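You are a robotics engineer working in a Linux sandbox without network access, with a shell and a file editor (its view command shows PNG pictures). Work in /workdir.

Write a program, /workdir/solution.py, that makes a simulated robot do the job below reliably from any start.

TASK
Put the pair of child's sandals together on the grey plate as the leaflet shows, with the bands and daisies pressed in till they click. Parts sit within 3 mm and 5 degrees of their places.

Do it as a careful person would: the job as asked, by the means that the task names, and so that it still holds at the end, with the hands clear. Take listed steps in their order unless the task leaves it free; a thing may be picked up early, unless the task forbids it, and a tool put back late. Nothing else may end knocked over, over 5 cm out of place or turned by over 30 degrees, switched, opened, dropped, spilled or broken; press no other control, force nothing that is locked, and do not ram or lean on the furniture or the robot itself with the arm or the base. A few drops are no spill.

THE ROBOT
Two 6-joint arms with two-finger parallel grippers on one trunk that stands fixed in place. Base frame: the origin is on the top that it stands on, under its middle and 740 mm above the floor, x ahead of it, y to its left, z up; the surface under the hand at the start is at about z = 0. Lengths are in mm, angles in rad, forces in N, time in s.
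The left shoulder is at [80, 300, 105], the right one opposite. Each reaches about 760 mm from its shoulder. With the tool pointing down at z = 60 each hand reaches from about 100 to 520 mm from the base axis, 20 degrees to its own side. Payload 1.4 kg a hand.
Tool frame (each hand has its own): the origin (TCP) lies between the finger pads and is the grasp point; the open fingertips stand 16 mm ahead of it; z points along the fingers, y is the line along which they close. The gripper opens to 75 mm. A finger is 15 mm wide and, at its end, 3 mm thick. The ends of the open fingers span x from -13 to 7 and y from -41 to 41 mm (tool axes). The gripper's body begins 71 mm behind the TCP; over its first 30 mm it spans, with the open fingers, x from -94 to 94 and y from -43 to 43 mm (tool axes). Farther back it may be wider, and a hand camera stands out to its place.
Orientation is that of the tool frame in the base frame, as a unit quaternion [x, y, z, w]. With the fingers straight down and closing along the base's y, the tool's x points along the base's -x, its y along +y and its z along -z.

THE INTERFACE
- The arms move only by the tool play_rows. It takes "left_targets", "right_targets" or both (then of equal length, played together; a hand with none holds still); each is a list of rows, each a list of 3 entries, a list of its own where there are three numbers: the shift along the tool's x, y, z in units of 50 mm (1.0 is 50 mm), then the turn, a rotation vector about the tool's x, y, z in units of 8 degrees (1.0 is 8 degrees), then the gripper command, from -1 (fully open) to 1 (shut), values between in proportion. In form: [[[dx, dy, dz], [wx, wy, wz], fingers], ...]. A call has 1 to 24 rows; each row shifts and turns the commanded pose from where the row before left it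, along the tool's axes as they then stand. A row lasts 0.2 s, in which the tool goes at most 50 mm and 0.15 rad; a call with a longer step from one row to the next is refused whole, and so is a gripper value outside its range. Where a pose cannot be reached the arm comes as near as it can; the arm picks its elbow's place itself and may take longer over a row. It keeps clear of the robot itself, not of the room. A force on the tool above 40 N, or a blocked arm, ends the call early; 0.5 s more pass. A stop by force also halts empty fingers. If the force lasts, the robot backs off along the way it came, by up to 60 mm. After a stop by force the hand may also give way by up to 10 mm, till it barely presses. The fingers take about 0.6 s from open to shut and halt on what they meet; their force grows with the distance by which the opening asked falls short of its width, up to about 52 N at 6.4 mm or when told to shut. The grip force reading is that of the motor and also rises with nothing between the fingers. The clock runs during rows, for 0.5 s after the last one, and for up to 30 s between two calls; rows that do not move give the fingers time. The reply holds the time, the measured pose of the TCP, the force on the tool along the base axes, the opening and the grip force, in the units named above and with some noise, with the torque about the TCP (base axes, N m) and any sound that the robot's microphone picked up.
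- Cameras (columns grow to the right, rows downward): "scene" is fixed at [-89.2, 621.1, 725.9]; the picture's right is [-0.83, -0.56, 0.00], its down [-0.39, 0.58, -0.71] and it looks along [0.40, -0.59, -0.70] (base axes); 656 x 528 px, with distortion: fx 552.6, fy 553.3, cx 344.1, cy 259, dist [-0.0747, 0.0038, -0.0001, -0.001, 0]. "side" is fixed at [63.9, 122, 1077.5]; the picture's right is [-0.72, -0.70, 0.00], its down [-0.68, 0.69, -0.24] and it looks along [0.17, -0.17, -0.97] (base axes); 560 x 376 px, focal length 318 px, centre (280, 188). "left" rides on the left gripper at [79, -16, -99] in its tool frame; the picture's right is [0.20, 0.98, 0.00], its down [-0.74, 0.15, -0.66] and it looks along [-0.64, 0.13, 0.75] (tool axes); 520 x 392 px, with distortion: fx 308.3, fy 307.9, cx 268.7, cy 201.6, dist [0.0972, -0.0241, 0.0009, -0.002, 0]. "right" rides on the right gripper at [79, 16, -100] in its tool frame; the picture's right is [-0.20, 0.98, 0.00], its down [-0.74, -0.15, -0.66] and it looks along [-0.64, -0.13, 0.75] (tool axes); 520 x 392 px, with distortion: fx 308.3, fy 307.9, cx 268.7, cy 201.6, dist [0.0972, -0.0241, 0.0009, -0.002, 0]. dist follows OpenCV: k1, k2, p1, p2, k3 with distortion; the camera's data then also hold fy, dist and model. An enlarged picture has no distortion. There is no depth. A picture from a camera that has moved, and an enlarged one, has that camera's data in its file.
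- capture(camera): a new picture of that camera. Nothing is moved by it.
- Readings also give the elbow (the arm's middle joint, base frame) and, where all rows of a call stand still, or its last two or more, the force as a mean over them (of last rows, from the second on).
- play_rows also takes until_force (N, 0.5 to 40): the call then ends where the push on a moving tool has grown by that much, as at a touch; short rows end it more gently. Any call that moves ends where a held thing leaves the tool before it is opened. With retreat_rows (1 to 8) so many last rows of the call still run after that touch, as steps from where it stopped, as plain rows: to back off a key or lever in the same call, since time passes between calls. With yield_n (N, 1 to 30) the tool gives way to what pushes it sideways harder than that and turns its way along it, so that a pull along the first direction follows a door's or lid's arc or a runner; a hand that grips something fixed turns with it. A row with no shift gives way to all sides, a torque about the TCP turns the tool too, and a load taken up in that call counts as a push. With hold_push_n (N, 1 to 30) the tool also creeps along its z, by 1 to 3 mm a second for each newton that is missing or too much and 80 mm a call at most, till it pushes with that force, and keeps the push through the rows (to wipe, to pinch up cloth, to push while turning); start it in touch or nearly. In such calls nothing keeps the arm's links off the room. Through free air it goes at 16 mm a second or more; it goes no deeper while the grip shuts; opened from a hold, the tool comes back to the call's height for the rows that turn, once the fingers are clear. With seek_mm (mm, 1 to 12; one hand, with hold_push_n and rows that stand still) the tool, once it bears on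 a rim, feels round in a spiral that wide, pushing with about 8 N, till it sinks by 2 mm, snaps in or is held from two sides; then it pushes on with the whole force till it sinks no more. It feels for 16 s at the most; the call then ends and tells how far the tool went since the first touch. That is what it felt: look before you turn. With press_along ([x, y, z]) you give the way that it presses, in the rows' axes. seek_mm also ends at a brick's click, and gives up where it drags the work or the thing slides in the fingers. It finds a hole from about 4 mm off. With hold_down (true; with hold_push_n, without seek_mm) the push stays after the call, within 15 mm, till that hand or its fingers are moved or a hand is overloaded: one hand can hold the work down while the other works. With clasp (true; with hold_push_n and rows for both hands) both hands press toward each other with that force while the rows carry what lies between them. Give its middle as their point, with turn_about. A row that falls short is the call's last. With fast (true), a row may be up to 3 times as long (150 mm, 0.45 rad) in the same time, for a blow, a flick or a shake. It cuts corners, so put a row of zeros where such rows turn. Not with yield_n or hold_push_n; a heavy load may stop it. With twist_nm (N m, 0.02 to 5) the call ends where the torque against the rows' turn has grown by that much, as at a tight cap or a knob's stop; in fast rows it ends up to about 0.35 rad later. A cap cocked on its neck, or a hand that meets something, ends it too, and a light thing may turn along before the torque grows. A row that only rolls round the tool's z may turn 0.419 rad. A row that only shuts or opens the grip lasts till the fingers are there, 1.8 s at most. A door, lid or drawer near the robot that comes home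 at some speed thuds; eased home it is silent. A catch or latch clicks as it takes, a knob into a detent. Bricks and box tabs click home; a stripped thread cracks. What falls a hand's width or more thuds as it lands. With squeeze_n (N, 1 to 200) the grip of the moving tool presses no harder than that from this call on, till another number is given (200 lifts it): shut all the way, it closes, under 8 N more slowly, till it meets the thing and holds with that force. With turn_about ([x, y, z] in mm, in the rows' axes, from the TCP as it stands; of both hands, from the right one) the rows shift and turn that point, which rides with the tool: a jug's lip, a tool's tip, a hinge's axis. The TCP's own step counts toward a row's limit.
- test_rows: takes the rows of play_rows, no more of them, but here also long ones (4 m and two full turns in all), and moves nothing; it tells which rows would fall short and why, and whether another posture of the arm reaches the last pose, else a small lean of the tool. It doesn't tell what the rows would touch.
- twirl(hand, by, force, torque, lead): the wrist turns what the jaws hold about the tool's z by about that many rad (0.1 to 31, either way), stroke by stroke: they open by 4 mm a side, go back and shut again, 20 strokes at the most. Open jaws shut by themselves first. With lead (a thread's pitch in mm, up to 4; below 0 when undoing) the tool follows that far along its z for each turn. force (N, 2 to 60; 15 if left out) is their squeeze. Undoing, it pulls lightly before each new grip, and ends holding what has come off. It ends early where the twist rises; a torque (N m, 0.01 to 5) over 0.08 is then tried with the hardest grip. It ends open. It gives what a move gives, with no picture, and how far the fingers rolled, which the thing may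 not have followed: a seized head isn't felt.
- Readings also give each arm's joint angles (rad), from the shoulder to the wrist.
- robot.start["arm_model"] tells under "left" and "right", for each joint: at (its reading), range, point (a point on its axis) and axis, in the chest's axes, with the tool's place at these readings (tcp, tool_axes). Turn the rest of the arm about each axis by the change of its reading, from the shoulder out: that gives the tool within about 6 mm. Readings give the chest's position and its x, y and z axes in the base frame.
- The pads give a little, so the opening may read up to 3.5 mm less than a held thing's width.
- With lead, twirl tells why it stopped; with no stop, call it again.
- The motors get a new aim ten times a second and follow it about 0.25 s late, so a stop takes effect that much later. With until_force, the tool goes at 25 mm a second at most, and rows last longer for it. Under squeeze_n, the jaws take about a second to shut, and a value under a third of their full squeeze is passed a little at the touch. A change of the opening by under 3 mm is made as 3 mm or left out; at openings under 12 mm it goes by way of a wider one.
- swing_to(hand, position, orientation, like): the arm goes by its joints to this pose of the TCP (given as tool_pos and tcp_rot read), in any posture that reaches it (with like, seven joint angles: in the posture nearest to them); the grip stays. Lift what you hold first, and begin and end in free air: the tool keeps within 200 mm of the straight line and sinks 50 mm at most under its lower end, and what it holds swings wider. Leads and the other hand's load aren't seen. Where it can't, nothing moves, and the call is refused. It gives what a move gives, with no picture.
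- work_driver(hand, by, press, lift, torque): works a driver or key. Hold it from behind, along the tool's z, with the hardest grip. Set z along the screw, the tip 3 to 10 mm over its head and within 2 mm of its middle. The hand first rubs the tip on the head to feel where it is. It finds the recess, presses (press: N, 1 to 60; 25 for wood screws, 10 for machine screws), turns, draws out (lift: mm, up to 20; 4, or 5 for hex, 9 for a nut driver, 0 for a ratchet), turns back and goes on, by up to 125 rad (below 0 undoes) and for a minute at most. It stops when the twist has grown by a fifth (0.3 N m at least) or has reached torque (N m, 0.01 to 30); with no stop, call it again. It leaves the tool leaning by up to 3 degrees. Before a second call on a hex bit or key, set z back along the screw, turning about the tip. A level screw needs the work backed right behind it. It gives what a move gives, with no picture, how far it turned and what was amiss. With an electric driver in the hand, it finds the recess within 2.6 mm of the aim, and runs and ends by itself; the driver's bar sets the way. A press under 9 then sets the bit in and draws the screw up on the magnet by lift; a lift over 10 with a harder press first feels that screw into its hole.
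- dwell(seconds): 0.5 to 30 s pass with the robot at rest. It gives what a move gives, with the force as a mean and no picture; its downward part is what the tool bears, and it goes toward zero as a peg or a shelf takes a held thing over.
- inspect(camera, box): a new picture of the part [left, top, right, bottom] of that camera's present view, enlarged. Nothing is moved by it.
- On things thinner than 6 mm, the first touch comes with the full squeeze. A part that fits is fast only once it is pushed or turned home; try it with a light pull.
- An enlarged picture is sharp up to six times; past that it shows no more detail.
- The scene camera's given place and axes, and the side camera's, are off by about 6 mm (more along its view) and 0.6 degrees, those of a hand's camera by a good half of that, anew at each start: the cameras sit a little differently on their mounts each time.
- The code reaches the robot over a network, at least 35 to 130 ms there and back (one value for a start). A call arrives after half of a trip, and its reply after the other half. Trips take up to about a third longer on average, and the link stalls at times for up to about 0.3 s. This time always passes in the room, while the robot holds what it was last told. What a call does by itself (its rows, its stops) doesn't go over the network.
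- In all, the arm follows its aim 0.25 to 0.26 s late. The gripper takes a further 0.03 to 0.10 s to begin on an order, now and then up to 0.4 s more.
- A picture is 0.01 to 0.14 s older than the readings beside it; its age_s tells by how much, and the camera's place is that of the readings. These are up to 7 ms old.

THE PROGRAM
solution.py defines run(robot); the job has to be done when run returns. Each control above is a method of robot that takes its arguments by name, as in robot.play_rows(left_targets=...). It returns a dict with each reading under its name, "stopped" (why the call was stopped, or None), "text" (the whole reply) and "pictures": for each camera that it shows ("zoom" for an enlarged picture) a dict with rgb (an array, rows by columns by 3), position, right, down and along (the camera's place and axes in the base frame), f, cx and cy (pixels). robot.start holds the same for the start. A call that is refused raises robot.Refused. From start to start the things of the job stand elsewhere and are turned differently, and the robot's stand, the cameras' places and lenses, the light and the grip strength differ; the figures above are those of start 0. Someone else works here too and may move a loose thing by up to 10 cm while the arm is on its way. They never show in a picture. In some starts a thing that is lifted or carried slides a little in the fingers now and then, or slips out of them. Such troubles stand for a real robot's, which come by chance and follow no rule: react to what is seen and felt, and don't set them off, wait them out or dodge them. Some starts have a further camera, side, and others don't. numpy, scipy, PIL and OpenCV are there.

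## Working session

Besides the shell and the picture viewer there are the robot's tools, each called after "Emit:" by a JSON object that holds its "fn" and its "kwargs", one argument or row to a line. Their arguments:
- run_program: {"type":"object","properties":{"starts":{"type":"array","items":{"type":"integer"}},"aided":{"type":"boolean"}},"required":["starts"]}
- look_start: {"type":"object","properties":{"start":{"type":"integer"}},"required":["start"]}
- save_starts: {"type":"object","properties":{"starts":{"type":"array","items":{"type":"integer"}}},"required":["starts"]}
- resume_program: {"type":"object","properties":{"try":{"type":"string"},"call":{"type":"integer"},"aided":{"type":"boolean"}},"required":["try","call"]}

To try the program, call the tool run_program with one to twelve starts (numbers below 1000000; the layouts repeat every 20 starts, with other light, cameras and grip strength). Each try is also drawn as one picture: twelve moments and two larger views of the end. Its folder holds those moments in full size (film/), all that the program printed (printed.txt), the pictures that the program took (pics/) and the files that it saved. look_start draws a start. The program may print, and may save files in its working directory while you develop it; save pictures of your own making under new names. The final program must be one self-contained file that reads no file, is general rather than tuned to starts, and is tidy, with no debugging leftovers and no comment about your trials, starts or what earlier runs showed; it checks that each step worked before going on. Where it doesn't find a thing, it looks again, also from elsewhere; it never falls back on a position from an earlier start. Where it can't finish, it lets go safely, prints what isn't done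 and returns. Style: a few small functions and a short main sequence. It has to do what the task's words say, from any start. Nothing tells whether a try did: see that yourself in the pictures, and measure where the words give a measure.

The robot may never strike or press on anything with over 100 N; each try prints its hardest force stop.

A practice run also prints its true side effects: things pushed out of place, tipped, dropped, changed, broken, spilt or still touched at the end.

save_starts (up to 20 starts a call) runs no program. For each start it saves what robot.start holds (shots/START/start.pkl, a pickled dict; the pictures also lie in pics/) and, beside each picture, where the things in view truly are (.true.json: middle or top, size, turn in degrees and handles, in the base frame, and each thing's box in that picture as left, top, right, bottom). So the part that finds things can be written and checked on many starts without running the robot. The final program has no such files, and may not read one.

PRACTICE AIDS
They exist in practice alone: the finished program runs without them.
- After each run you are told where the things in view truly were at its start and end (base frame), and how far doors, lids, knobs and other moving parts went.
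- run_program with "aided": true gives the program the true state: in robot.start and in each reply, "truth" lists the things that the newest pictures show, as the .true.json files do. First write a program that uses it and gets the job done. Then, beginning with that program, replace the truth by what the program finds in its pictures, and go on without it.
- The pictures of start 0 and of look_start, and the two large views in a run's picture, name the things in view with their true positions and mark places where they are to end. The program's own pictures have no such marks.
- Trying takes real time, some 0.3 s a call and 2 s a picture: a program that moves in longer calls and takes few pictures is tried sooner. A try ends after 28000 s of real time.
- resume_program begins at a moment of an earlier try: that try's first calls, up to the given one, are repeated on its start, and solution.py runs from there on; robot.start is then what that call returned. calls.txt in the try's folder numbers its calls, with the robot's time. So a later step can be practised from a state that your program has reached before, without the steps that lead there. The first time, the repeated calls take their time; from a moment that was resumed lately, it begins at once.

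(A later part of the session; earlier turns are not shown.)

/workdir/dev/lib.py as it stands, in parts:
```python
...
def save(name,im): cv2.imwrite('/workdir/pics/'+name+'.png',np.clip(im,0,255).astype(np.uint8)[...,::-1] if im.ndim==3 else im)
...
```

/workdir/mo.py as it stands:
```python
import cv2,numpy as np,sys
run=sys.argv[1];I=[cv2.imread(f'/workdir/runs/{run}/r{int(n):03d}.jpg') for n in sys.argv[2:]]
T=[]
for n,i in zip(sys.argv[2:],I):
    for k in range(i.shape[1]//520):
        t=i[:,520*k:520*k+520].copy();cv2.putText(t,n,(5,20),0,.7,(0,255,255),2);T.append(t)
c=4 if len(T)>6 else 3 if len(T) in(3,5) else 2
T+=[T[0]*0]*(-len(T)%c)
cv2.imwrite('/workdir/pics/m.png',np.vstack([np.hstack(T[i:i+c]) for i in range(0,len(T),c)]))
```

View /workdir/runs/049_start67/film.png

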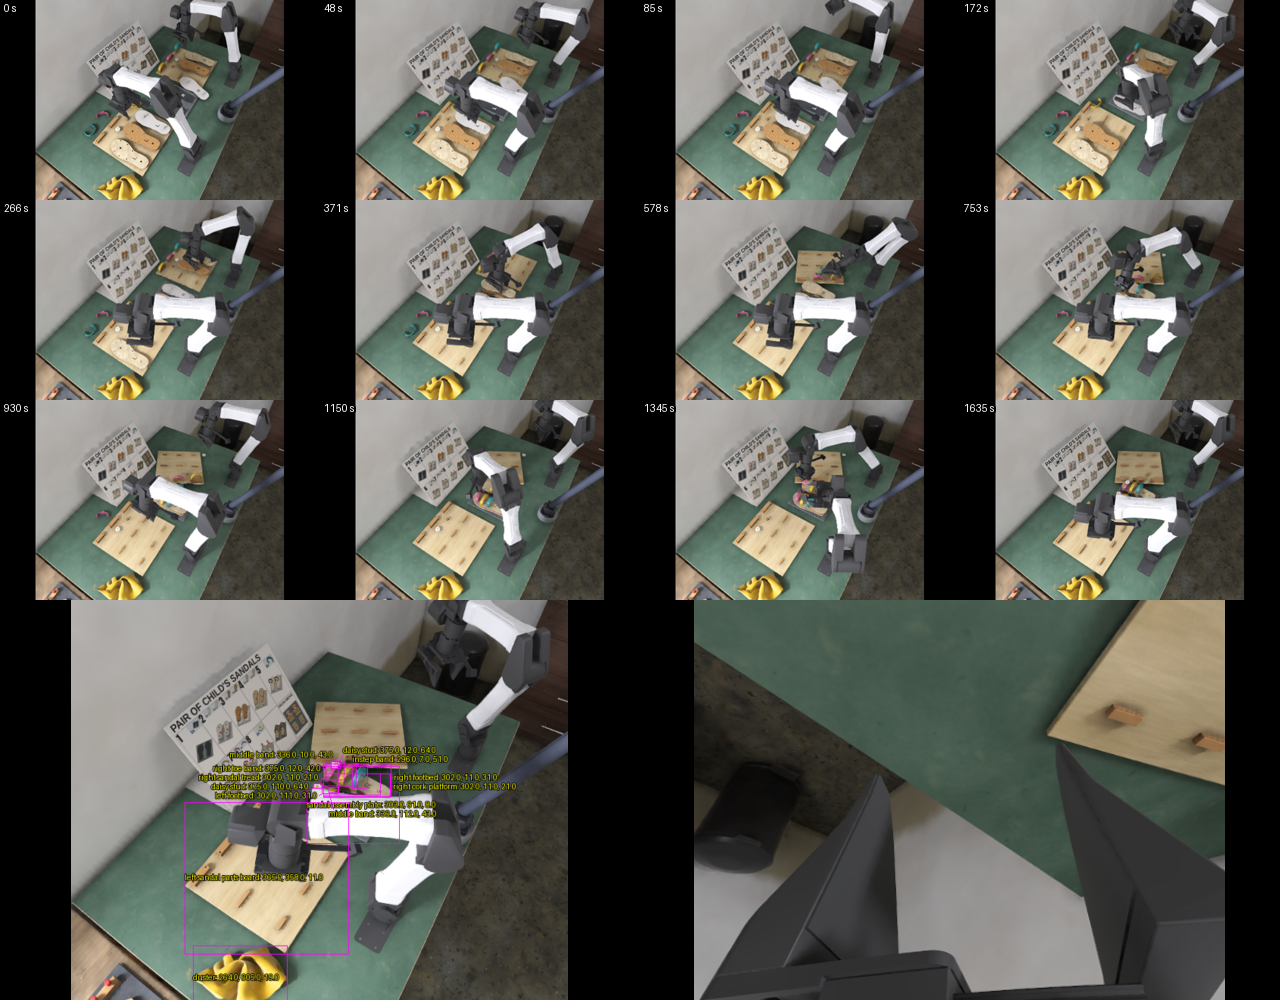

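```bash
cd /workdir; cat dev/cfg.json; sed -n 150,290p runs/049_start67/printed.txt | cut -c1-220
```

```text
{}
[408]    miss [-0.5 -1.9 12.1 -0.2  0.1  0.2] 2.0
[412] in None None
[412]    miss [-0.   0.5  5.9 -0.2  0.1  0.2] 0.4
[414]  refine 60 instep 0.84/152 [0.4, 0.5, 0.7, -0.1, -0.1, 0.1] | footbed 0.95/322 [0.1, 0.1, -0.3, -0.0, 0.0, -0.0]
[414]    miss [ 0.2  0.8  7.  -0.3  0.   0.3] 0.9
[416] in None None
[416]    miss [ 0.1  0.4  1.9  0.6 -0.2 -0.1] 0.5
[418]  refine 61 instep 0.84/151 [0.2, -0.1, -0.3, -0.3, -0.1, -0.1] | footbed 0.95/326 [0.3, 0.4, 0.3, 0.0, -0.0, 0.1]
[418]    miss [ 0.1 -0.   1.3  0.3 -0.3 -0.3] 0.3
[423]  refine 62 instep 0.74/190 [0.5, -1.0, 0.9, -0.6, 0.1, -0.1] | footbed 0.95/325 [0.5, -0.2, 0.7, 0.1, -0.0, 0.1]
[423]    miss [ 0.3 -0.7  1.5 -0.5 -0.1 -0.5] 1.0
[429]  refine 63 instep 0.88/114 [-0.2, 0.4, -0.2, 0.5, 0.2, -0.5] | footbed 0.66/98 [-0.4, 0.5, 0.0, -0.1, -0.0, -0.2]
[432]  refine 64 instep 0.88/110 [-0.1, -0.0, -0.6, -0.3, 0.1, -0.1] | footbed 0.74/141 [0.3, -0.4, -0.5, -0.4, -0.0, -0.1]
[434] over [-0.76  0.28 -1.86  0.23  0.28  0.04] [-3.0, 2.6, -1.8]
[435] HEARD snap
[435] press left [ 0.35 -0.23  1.  ] 10.7 20 stopped in row 12 snap [-1.47  0.79 -3.12 -0.45 -1.06 -0.09] [-3.9, 2.7, 2.7]
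[438]  refine 65 instep 0.84/109 [0.4, 0.5, -0.7, 0.3, 0.0, 0.1] | footbed 0.77/127 [0.3, -0.3, 0.0, -0.2, 0.1, 0.1]
[438]    miss [ 0.  -0.   1.   0.7  0.2 -0.8] 0.3
== checkpoint 437 (7, 'instep', 'right') t=510
[438] pick instep right right [-0.   0.  45.8] 16.0 tilt 15.0 at [ 487. -318.   22.   -2.   -1. -179.] skew [-12.61   0.     0.  ] cost 0.4
[444]  refine 66 instep 0.96/126 [0.2, -0.9, -1.2, -0.1, -1.1, 0.3]
[447]  refine 67 instep 0.96/132 [0.3, -0.5, 0.7, -0.4, -0.0, 0.2]
[449] closed in [-0.   -0.76  0.58 -0.03 -0.09 -0.14] None
[451] grip right width 15.6 for 16.0 force 31.5
[454]  refine 68 instep 0.82/71 [-5.3, -2.8, -0.6, -10.3, 8.1, 1.2]
[454] hand over [  0.06 -28.55  20.56] 16.0 [344.  47. 138.  79. -69.  64.]
[457] way right 2
[462]  refine 69 instep 0.38/58 [-2.8, -0.4, 1.1, -5.6, 10.6, -2.4]
[465] TROUBLE it is not where it should be None
[476]  refine 70 instep 0.22/41 [0.6, 1.8, 1.4, -5.9, 12.0, -4.0]
[476] put down [353. -88.  24.  28. -59.  36.]
[488] way right 2
[495] pick instep right right [  0.06 -28.55  20.56] 3.15 tilt 12.0 at [ 367. -119.   26.   -0.  -86.   -4.] skew [0. 0. 0.] cost 0.55
[499]  refine 71 instep 0.59/98 [-0.6, 1.0, 1.9, -0.1, -1.9, 0.2]
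[502]  refine 72 instep 0.59/91 [-0.5, -0.2, -0.4, 0.1, 0.1, 0.2]
[504] closed in [ 0.14  0.75  0.3   0.04 -0.29  0.1 ] None
[506] grip right width 4.9 for 3.15 force 29.1
[509]  refine 73 instep 0.72/88 [0.9, -1.6, 0.5, 2.1, 0.5, -1.0]
[509] hand over [-0.   0.  45.8] 16.0 [395.  14. 136.  32. -76. -40.]
[515] way left 2
[517]  refine 74 instep 0.91/205 [0.4, 1.3, -0.5, 0.5, 0.2, -0.3]
[521]  refine 75 instep 0.86/176 [0.2, -0.3, -0.0, -0.1, -0.0, -0.1]
[523] closed in [ 0.48 -0.86  0.78  0.14 -0.09  0.1 ] None
[525] grip left width 15.1 for 16.0 force 30.6
[530]  refine 76 instep 0.86/188 [0.3, -0.9, 1.1, 0.3, -0.2, 0.1]
[534] way left 2
[539]  refine 77 instep 0.93/166 [-0.5, -0.2, 1.4, -0.6, -0.1, -0.2] | footbed 0.97/417 [-0.6, -0.3, -0.4, 0.3, 0.1, 0.1]
[539]    miss [ 2.7  1.6 39.5 -0.8 -0.8 -0.5] 3.4
[543]  refine 78 instep 0.94/166 [1.2, 1.1, 0.3, 0.5, -0.1, 0.2] | footbed 0.96/431 [-0.4, 0.3, -0.2, 0.1, -0.0, 0.1]
[543]    miss [ 0.2  2.2 20.8  0.6  0.1  0.2] 2.3
[547]  refine 79 instep 0.94/166 [-0.0, 0.3, -0.3, -0.1, 0.1, -0.0] | footbed 0.92/404 [0.6, -0.2, 0.2, -0.0, -0.1, -0.1]
[547]    miss [-0.4  1.5 14.1  0.1  0.3  0.1] 1.6
[549]    miss [ 0.6  0.8 14.4  0.   0.1  0.1] 1.1
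[553] in None None
[553]    miss [-0.2  0.3  6.1  0.2  0.1 -0.1] 0.4
[555]  refine 80 instep 0.92/161 [-0.0, -0.7, 0.2, 0.1, -0.0, 0.0] | footbed 0.95/410 [-0.2, 0.1, -0.4, -0.0, -0.1, 0.0]
[555]    miss [-0.  -0.5  6.7  0.3  0.1 -0.1] 0.5
[557] in None None
[557]    miss [-0.9 -0.2  0.7 -0.2 -0.1 -0.1] 0.9
[559]  refine 81 instep 0.92/161 [0.7, -0.3, 0.2, -0.5, -0.2, 0.0] | footbed 0.87/371 [-0.1, -0.4, -0.4, -0.0, 0.1, -0.1]
[559]    miss [ 0.  -0.1  1.3 -0.6 -0.4 -0. ] 0.2
[564]  refine 82 instep 0.91/236 [0.6, -0.2, 1.2, 0.2, 0.6, 0.1] | footbed 0.87/360 [0.4, 0.2, 1.0, 0.0, 0.0, 0.0]
[564]    miss [ 0.2 -0.4  1.5 -0.4  0.1  0. ] 0.5
[570]  refine 83 instep 0.87/113 [-0.7, -0.2, 0.0, 0.4, -0.1, -0.1] | footbed 0.64/61 [-0.8, -0.3, -0.0, -0.0, -0.0, -0.1]
[573]  refine 84 instep 0.91/106 [0.1, -0.2, 0.2, -0.3, -0.0, -0.0] | footbed 0.86/152 [0.4, -0.0, 0.4, -0.2, 0.0, -0.0]
[575] over [-1.87  0.64 -0.27  0.22  0.19 -0.14] [-0.2, 0.0, 1.3]
[576] HEARD snap
[576] press left [ 0.26 -0.33  1.  ] 9.5 20 stopped in row 15 snap [-1.8   1.11 -3.71 -1.   -0.8   0.03] [-2.9, 4.9, 1.0]
[579]  refine 85 instep 0.88/112 [-0.1, 0.4, -1.2, 0.7, 0.1, -0.0] | footbed 0.61/76 [-0.1, 0.0, -0.1, 0.1, 0.2, -0.2]
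[579]    miss [ 0.2 -0.3  0.2  0.5 -0.1  0.1] 0.4
== checkpoint 578 (8, 'middle', 'left') t=702
[579] pick middle left left [ -0.1  -27.54  21.73] 3.15 tilt 6.0 at [469. 206.  13.   4. -84.  -6.] skew [0. 0. 0.] cost 0.55
[583]  refine 86 middle 0.89/138 [-0.5, 0.6, -0.4, 0.2, -0.0, 0.6]
[586]  refine 87 middle 0.91/131 [-0.7, -0.4, -0.1, 0.4, -0.3, 0.4]
[588]   closing [ 0.43 -0.87  1.17 -0.08 -0.09  0.04]
[590] closed in [ 0.22  0.   -1.27  0.22  0.04 -0.05] None
[592] grip left width 4.8 for 3.15 force 31.3
[595]  refine 88 middle 0.92/91 [1.1, -2.6, 2.4, 2.0, -2.9, -2.2]
[595] hand over [ 0.04 10.52 29.72] 16.0 [377.  -7. 137.  13. -16.  73.]
[597] way left 2
[602]  refine 89 middle 0.93/176 [-0.0, -0.1, 0.6, -0.2, 1.0, 0.5]
[606]  refine 90 middle 0.89/143 [0.2, 0.1, 0.2, -0.1, -0.0, 0.1]
[608]   closing [-0.16  0.71 -1.44 -0.05  0.33  0.05]
[610] closed in [ 0.05 -0.17 -0.76 -0.28 -0.33 -0.1 ] None
[612] grip right width 15.5 for 16.0 force 30.7
[617]  refine 91 middle 0.85/160 [-0.3, 1.2, -1.0, -0.2, -0.6, 0.1]
[625] way left 2
[627]  refine 92 middle 0.83/156 [1.5, -1.2, -0.1, -0.3, -0.2, -0.6] | footbed 0.95/189 [0.8, -0.5, -0.4, 0.2, 0.2, -0.1] | instep 0.77/160 
[627]    miss [-1.9 -0.1 36.3  0.4  0.8 -1.2] 2.8
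[631]  refine 93 middle 0.86/157 [-1.7, 0.6, -0.2, 0.0, 0.1, 0.1] | footbed 0.96/185 [-0.2, 0.4, 0.2, 0.2, 0.1, -0.2] | instep 0.77/196 
[631]    miss [ 2.5 -0.8 19.9  0.3 -0.2  0.1] 2.6
[635]  refine 94 middle 0.85/153 [-0.0, 0.1, -0.4, -0.0, 0.1, 0.1] | footbed 0.94/159 [-0.1, -0.1, -0.2, 0.0, -0.1, -0.2] | instep 0.79/206 
[635]    miss [ 0.7 -1.3 17.1  0.2 -0.2  0.5] 1.6
[637]    miss [-0.3  1.  12.9  0.   0.3  0.1] 1.1
[641] in None None
[641]    miss [ 1.7 -0.3  9.2 -0.5  0.1 -0.1] 1.8
[643]  refine 95 middle 0.85/144 [0.8, -1.6, 0.3, -2.1, 0.6, -0.4] | footbed 0.98/167 [0.2, -0.2, -0.4, -0.0, 0.0, -0.1] | instep 0.82/227 
[643]    miss [ 1.3  1.   9.9  1.6 -0.5 -0.4] 2.1
[647]  refine 96 middle 0.86/159 [0.0, -0.2, 0.1, 0.3, 0.2, 0.3] | footbed 0.98/171 [0.1, -0.0, 0.3, 0.0, -0.1, 0.0] | instep 0.79/202 
[647]    miss [ 0.9  0.8 19.6  1.5 -0.6 -0.1] 1.5
[651]  refine 97 middle 0.88/152 [-0.3, 0.3, -0.3, -0.4, -0.1, -0.4] | footbed 0.98/165 [0.1, -0.4, 0.1, 0.1, 0.0, -0.0] | instep 0.82/220 
[651]    miss [ 0.7  0.3 12.3  0.9 -0.2 -0.5] 1.1
[655] in None None
[655]    miss [-0.  -0.3  4.9  0.   0.1  0.3] 0.4
[657]  refine 98 middle 0.85/130 [0.2, -0.4, -0.1, -0.1, -0.0, -0.0] | footbed 0.98/168 [0.0, -0.1, 0.2, -0.1, -0.1, 0.1] | instep 0.82/229 
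[657]    miss [-0.3  0.2  4.5  0.   0.1  0.2] 0.4
[659] in None None
[659]    miss [-1.6  0.  -0.7 -0.3  0.3  0. ] 1.6
[661]  refine 99 middle 0.86/127 [-0.5, 0.8, 0.9, 0.5, -0.3, 0.2] | footbed 0.98/169 [0.2, 0.4, -1.0, -0.0, 0.1, 0.0] | instep 0.81/228 
[661]    miss [-0.8 -0.4  1.2 -0.9  0.7  0.2] 1.3
[666]  refine 100 middle 0.81/202 [-0.5, -0.9, 1.1, -1.1, -0.0, 0.1] | footbed 0.98/180 [-0.0, -0.2, 0.8, 0.1, -0.2, -0.0] | instep 0.85/248 
[666]    miss [-0.4  0.2  1.3  0.3  0.6  0.3] 0.7
[671] way left 2
[672]  refine 101 middle 0.96/129 [-1.0, 1.0, -0.5, -1.0, 0.2, 0.2] | footbed 0.86/64 [-0.2, 1.0, -0.1, -0.0, 0.0, 0.7] | instep 0.91/103 
[675]  refine 102 middle 0.92/104 [-0.1, -0.2, 0.1, 0.1, -0.1, -0.3] | footbed 0.69/84 [-0.3, -0.0, -0.2, 0.0, -0.1, -0.3] | instep 0.89/115 
[677] over [-0.79  0.58  0.61  0.12  0.27  0.15] [-0.6, -0.5, 1.8]
[678] HEARD snap
[678] press left [ 0.31 -0.18  1.  ] 10.5 20 stopped in row 13 snap [-1.64  1.67 -2.22 -0.55 -0.88  0.22] [-3.3, 2.6, 2.9]
[681]  refine 103 middle 0.96/128 [-0.3, -0.3, -1.1, 0.0, 0.0, -0.1] | footbed 0.82/65 [-0.6, -0.8, -0.1, 0.0, -0.0, -0.2] | instep 0.88/113 
[681]    miss [-0.2  0.1  0.1  1.2  0.3  0.1] 0.5
== checkpoint 680 (9, 'middle', 'right') t=816
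[681] pick middle right right [-0.   0.  30.8] 16.0 tilt 30.0 at [ 482. -103.   22.   -0.    0.    1.] skew [0. 0. 0.] cost 0.4
[687]  refine 104 middle 0.02/0 [0.0, 0.0, 0.0, 0.0, 0.0, 0.0]
[690] TROUBLE it is not where it should be None
[791] pick middle right right [  0.04 -10.52  29.72] 16.0 tilt 18.0 at [ 247. -125.   36.    7.    9.  -40.] skew [0. 0. 0.] cost 0.7155807350727359
[797]  refine 105 middle 0.98/132 [-0.2, -0.9, 0.3, -0.2, -0.2, -0.0]
[800]  refine 106 middle 0.96/128 [-0.4, 0.2, -0.1, 0.3, 0.2, 0.2]
[802] closed in [ 0.61  0.4  -1.   -0.06 -0.08  0.09] None
[804] grip right width 15.5 for 16.0 force 30.2
[807]  refine 107 middle 0.94/62 [0.9, 0.3, -0.4, 1.1, -1.8, -0.4]
[809] way right 2
[814]  refine 108 middle 0.70/107 [-2.9, 2.6, 0.9, 2.6, 0.6, 1.1] | footbed 0.94/275 [-0.6, 1.0, 0.7, -0.2, 0.1, 0.7] | instep 0.89/229 
[814]  refine 109 middle 0.76/110 [-0.1, 0.0, 0.2, 0.1, -0.3, 0.2] | footbed 0.94/275 [-0.1, -0.0, 0.0, -0.0, -0.0, -0.0] | instep 0.90/230 
[814]    miss [-4.4  0.4 39.  -1.4  0.  -0.7] 4.9
[818]  refine 110 middle 0.80/114 [-0.3, -0.2, -0.1, -0.2, 0.1, -0.2] | footbed 0.93/285 [-0.1, 0.2, 0.5, 0.1, -0.0, -0.0] | instep 0.85/218 
[818]    miss [-0.4 -1.3 20.1 -0.3  0.1 -0.2] 1.4
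[822]  refine 111 middle 0.84/120 [-0.1, 0.1, 0.4, 0.1, -0.0, 0.0] | footbed 0.92/252 [-0.5, 0.1, -0.2, 0.1, 0.1, 0.1] | instep 0.83/216 
[822]    miss [ 1.4  0.6 17.   0.  -0.4  0.1] 1.7
[826] in None None
[826]    miss [ 0.7  0.   5.9  0.2 -0.3  0. ] 0.8
[828]  refine 112 middle 0.80/114 [0.3, -1.1, -0.8, -0.6, 0.4, -0.2] | footbed 0.91/252 [0.8, -0.7, -0.6, -0.1, 0.0, -0.1] | instep 0.81/209 
```

```bash
cd /workdir; sed -n 1,30p runs/049_start67/printed.txt | cut -c1-220; sed -n 438,495p runs/049_start67/calls.txt | cut -c1-200; ls runs/049_start67/film | head -30; python mo.py 049_start67 66 68 69 70 71 104
```

```text
[88] calibrated [('footbed', [0.91, 1212.0]), ('cork', [1.0, 784.0]), ('cork', [0.98, 1024.0]), ('footbed', [0.98, 1500.0]), ('plate', [0.91, 3556.0])]
== checkpoint 87 (0, 'tread', 'left') t=100
[88] pick tread left left [-34.    3.2   0.7] 55.7 tilt 0.0 at [314. 260.  16.  -0.   0.   0.] skew [0. 0. 0.] cost 0.17
[94]  refine 1 tread 0.97/98 [-1.1, -0.6, 0.1, -0.2, 0.0, 0.1]
[97]  refine 2 tread 0.97/103 [-0.6, -0.2, 0.1, 0.1, 0.0, -0.1]
[99] closed in [-0.68  0.45  1.08 -0.12 -0.04  0.15] None
[101] grip left width 50.3 for 55.7 force 9.2
[104]  refine 3 tread 0.96/66 [0.8, -0.1, 0.4, -1.8, 0.4, 0.3]
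[110]  refine 4 tread 0.73/156 [0.2, -0.6, -1.4, 2.6, -0.2, -0.4] | plate 0.92/315 [-1.3, -0.1, -0.5, 0.1, -0.1, -0.1]
[110]    miss [ 2.2  0.6 33.1  2.1  0.3 -1. ] 3.5
[114]  refine 5 tread 0.96/210 [-0.5, 0.4, -0.3, -0.2, -0.0, -0.2] | plate 0.94/301 [0.3, -0.1, 0.6, -0.1, -0.2, 0.1]
[114]    miss [-0.6 -0.3 16.6  0.1 -0.2 -0.4] 1.2
[118]  refine 6 tread 0.94/203 [-0.3, -0.4, 0.0, -0.1, 0.0, -0.0] | plate 0.93/299 [-0.4, 0.1, -0.2, 0.0, 0.0, -0.0]
[118]    miss [-0.4 -0.6 10.8 -0.2 -0.1  0.2] 1.1
[122] in None None
[122]    miss [-2.5  0.3 -1.7  0.3  0.9 -0.1] 2.6
[124]  refine 7 tread 0.88/178 [0.3, 0.9, 0.9, 0.3, -0.5, 0.4] | plate 0.93/253 [-0.1, 0.5, -1.1, -0.0, 0.2, -0.0]
[124]    miss [-2.1  0.7  0.3  0.6  0.2  0.3] 2.5
[129]  refine 8 tread 0.87/237 [0.1, 0.4, 1.0, -0.3, -0.1, 0.3] | plate 0.93/253 [0.1, 0.5, 0.7, 0.0, 0.1, 0.1]
[129]    miss [-2.   0.6  0.6  0.3 -0.1  0.5] 2.6
== checkpoint 127 (1, 'tread', 'right') t=166
[129] pick tread right left [-34.   -3.2   0.7] 55.7 tilt 8.0 at [231. -67.  12.  -8.   1. -15.] skew [0. 0. 0.] cost 0.17
[135]  refine 9 tread 0.98/130 [-0.5, 1.0, 0.1, -0.6, 0.4, 0.2]
[138]  refine 10 tread 0.97/142 [0.0, -0.1, -0.2, -0.1, -0.0, -0.0]
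[140] closed in [-0.46  0.05 -0.99 -0.09  0.08 -0.16] None
[142] grip left width 50.3 for 55.7 force 9.4
[145]  refine 11 tread 0.91/49 [0.0, -0.5, 2.8, 1.2, -1.1, -1.2]
[151]  refine 12 tread 0.62/149 [0.7, 0.4, -1.0, -0.2, -0.2, -0.1] | plate 0.93/170 [0.3, -0.9, 0.5, -0.1, 0.1, 0.0] | tread 0.90/92 
[151]    miss [-1.  -1.6 29.8 -0.5 -0.  -0.9] 3.4
[155]  refine 13 tread 0.67/158 [-0.7, -0.6, 0.1, -0.2, 0.0, -0.1] | plate 0.89/136 [-0.2, 0.1, -0.0, 0.1, -0.1, -0.2] | tread 0.86/112 
438 510.5 s inspect
439 517.0 s play_rows
440 517.8 s play_rows
441 518.7 s play_rows
442 521.0 s play_rows
443 521.9 s play_rows
444 522.0 s inspect
445 523.6 s play_rows
446 524.4 s play_rows
447 524.5 s inspect
448 525.9 s play_rows
449 526.8 s play_rows
450 528.2 s play_rows
451 529.0 s play_rows
452 530.7 s play_rows
453 531.5 s play_rows
454 531.6 s inspect
455 538.0 s play_rows
456 540.4 s play_rows
457 541.2 s play_rows
458 542.3 s play_rows
459 545.9 s play_rows
460 546.7 s play_rows
461 546.8 s inspect
462 547.0 s inspect
463 549.2 s play_rows
464 550.0 s play_rows
465 550.9 s play_rows
466 551.7 s play_rows
467 552.5 s play_rows
468 556.2 s play_rows
469 557.0 s play_rows
470 557.8 s play_rows
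471 558.7 s play_rows
472 559.7 s play_rows
473 564.0 s play_rows
474 564.8 s play_rows
475 564.9 s inspect
476 565.0 s inspect
477 570.5 s play_rows
478 571.4 s play_rows
479 573.7 s play_rows
480 574.5 s play_rows
481 577.8 s play_rows
482 578.9 s play_rows
483 580.1 s play_rows
484 580.9 s play_rows
485 582.2 s play_rows
486 587.9 s play_rows
487 590.4 s play_rows
488 591.2 s play_rows
489 591.3 s capture
490 594.5 s play_rows
491 595.3 s play_rows
492 595.4 s capture
493 598.3 s play_rows
494 599.2 s play_rows
495 599.3 s capture
00_0s.png
01_48s.png
02_85s.png
03_172s.png
04_266s.png
05_371s.png
06_578s.png
07_753s.png
08_930s.png
09_1150s.png
10_1345s.png
11_1635s.png
```

View /workdir/pics/m.png

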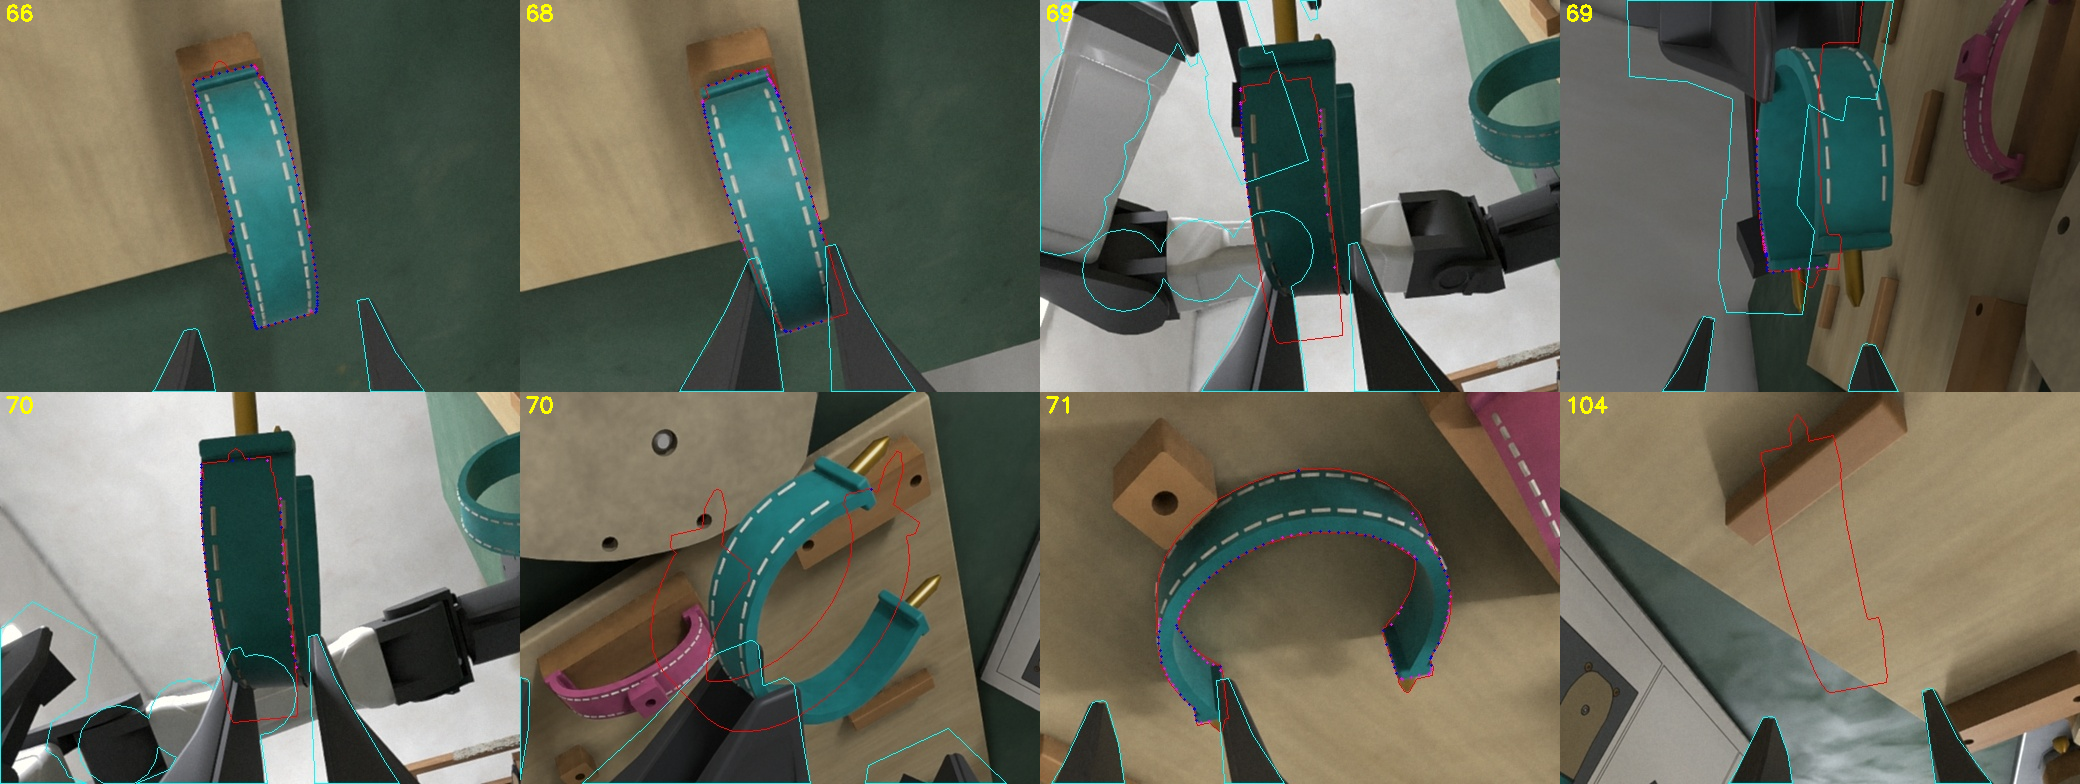

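```bash
cd /workdir; python -c "
from PIL import Image
d='runs/049_start67/film/'
ims=[Image.open(d+n).convert('RGB') for n in ['00_0s.png','05_371s.png','06_578s.png','07_753s.png','08_930s.png','11_1635s.png']]
w,h=ims[0].size
print(w,h)
o=Image.new('RGB',(3*w,2*h))
for i,m in enumerate(ims): o.paste(m,((i%3)*w,(i//3)*h))
o.save('pics/m2.png')
"; grep -n "skew" src/*.py | head -40
```

```text
640 400
src/f_scene.py:83:        """How well the other sandal's toe band, which is skewed the other way, fits at a toe band's pose."""
src/i_plan.py:93:    def pick_costs(self, side, T, skew=np.eye(4)):
src/i_plan.py:94:        grasps, poses = self.grasps, T @ self.grasps.poses @ skew
src/i_plan.py:146:        """The hand and the grasp to pick the part up with, and how much askew to come if there is no room to come straight."""
src/i_plan.py:148:        costs = {side: np.array([self.pick_costs(side, T, skew) + cost for skew, cost in SKEWS[:1 if sole else None]]) for side in SIDE}
src/j_hands.py:123:    def take(self, side, body, grasps, i, cameras, skew=np.eye(4)):
src/j_hands.py:129:                aim = self.pose_of(body) @ grasps.poses[i] @ skew @ shift(z=-short)
src/k_job.py:53:        side, i, skew = self.plan.pick(self.shunned)
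src/k_job.py:54:        dbg('pick', body.kind, body.side, side, grasps.places[i], grasps.widths[i], 'tilt', np.degrees(np.arccos(-(body.pose.T @ grasps.poses[i])[2, 2])).round(), 'at', mmdeg(body.pose.T).round(), 'skew', mmdeg(skew)[3:], 'cost', grasps.costs[i])  #D
src/k_job.py:58:        hands.bring(side, body.pose.T @ grasps.poses[i] @ skew @ grasps.back[i])
src/k_job.py:61:        hands.take(side, body, grasps, i, [side], skew)
```

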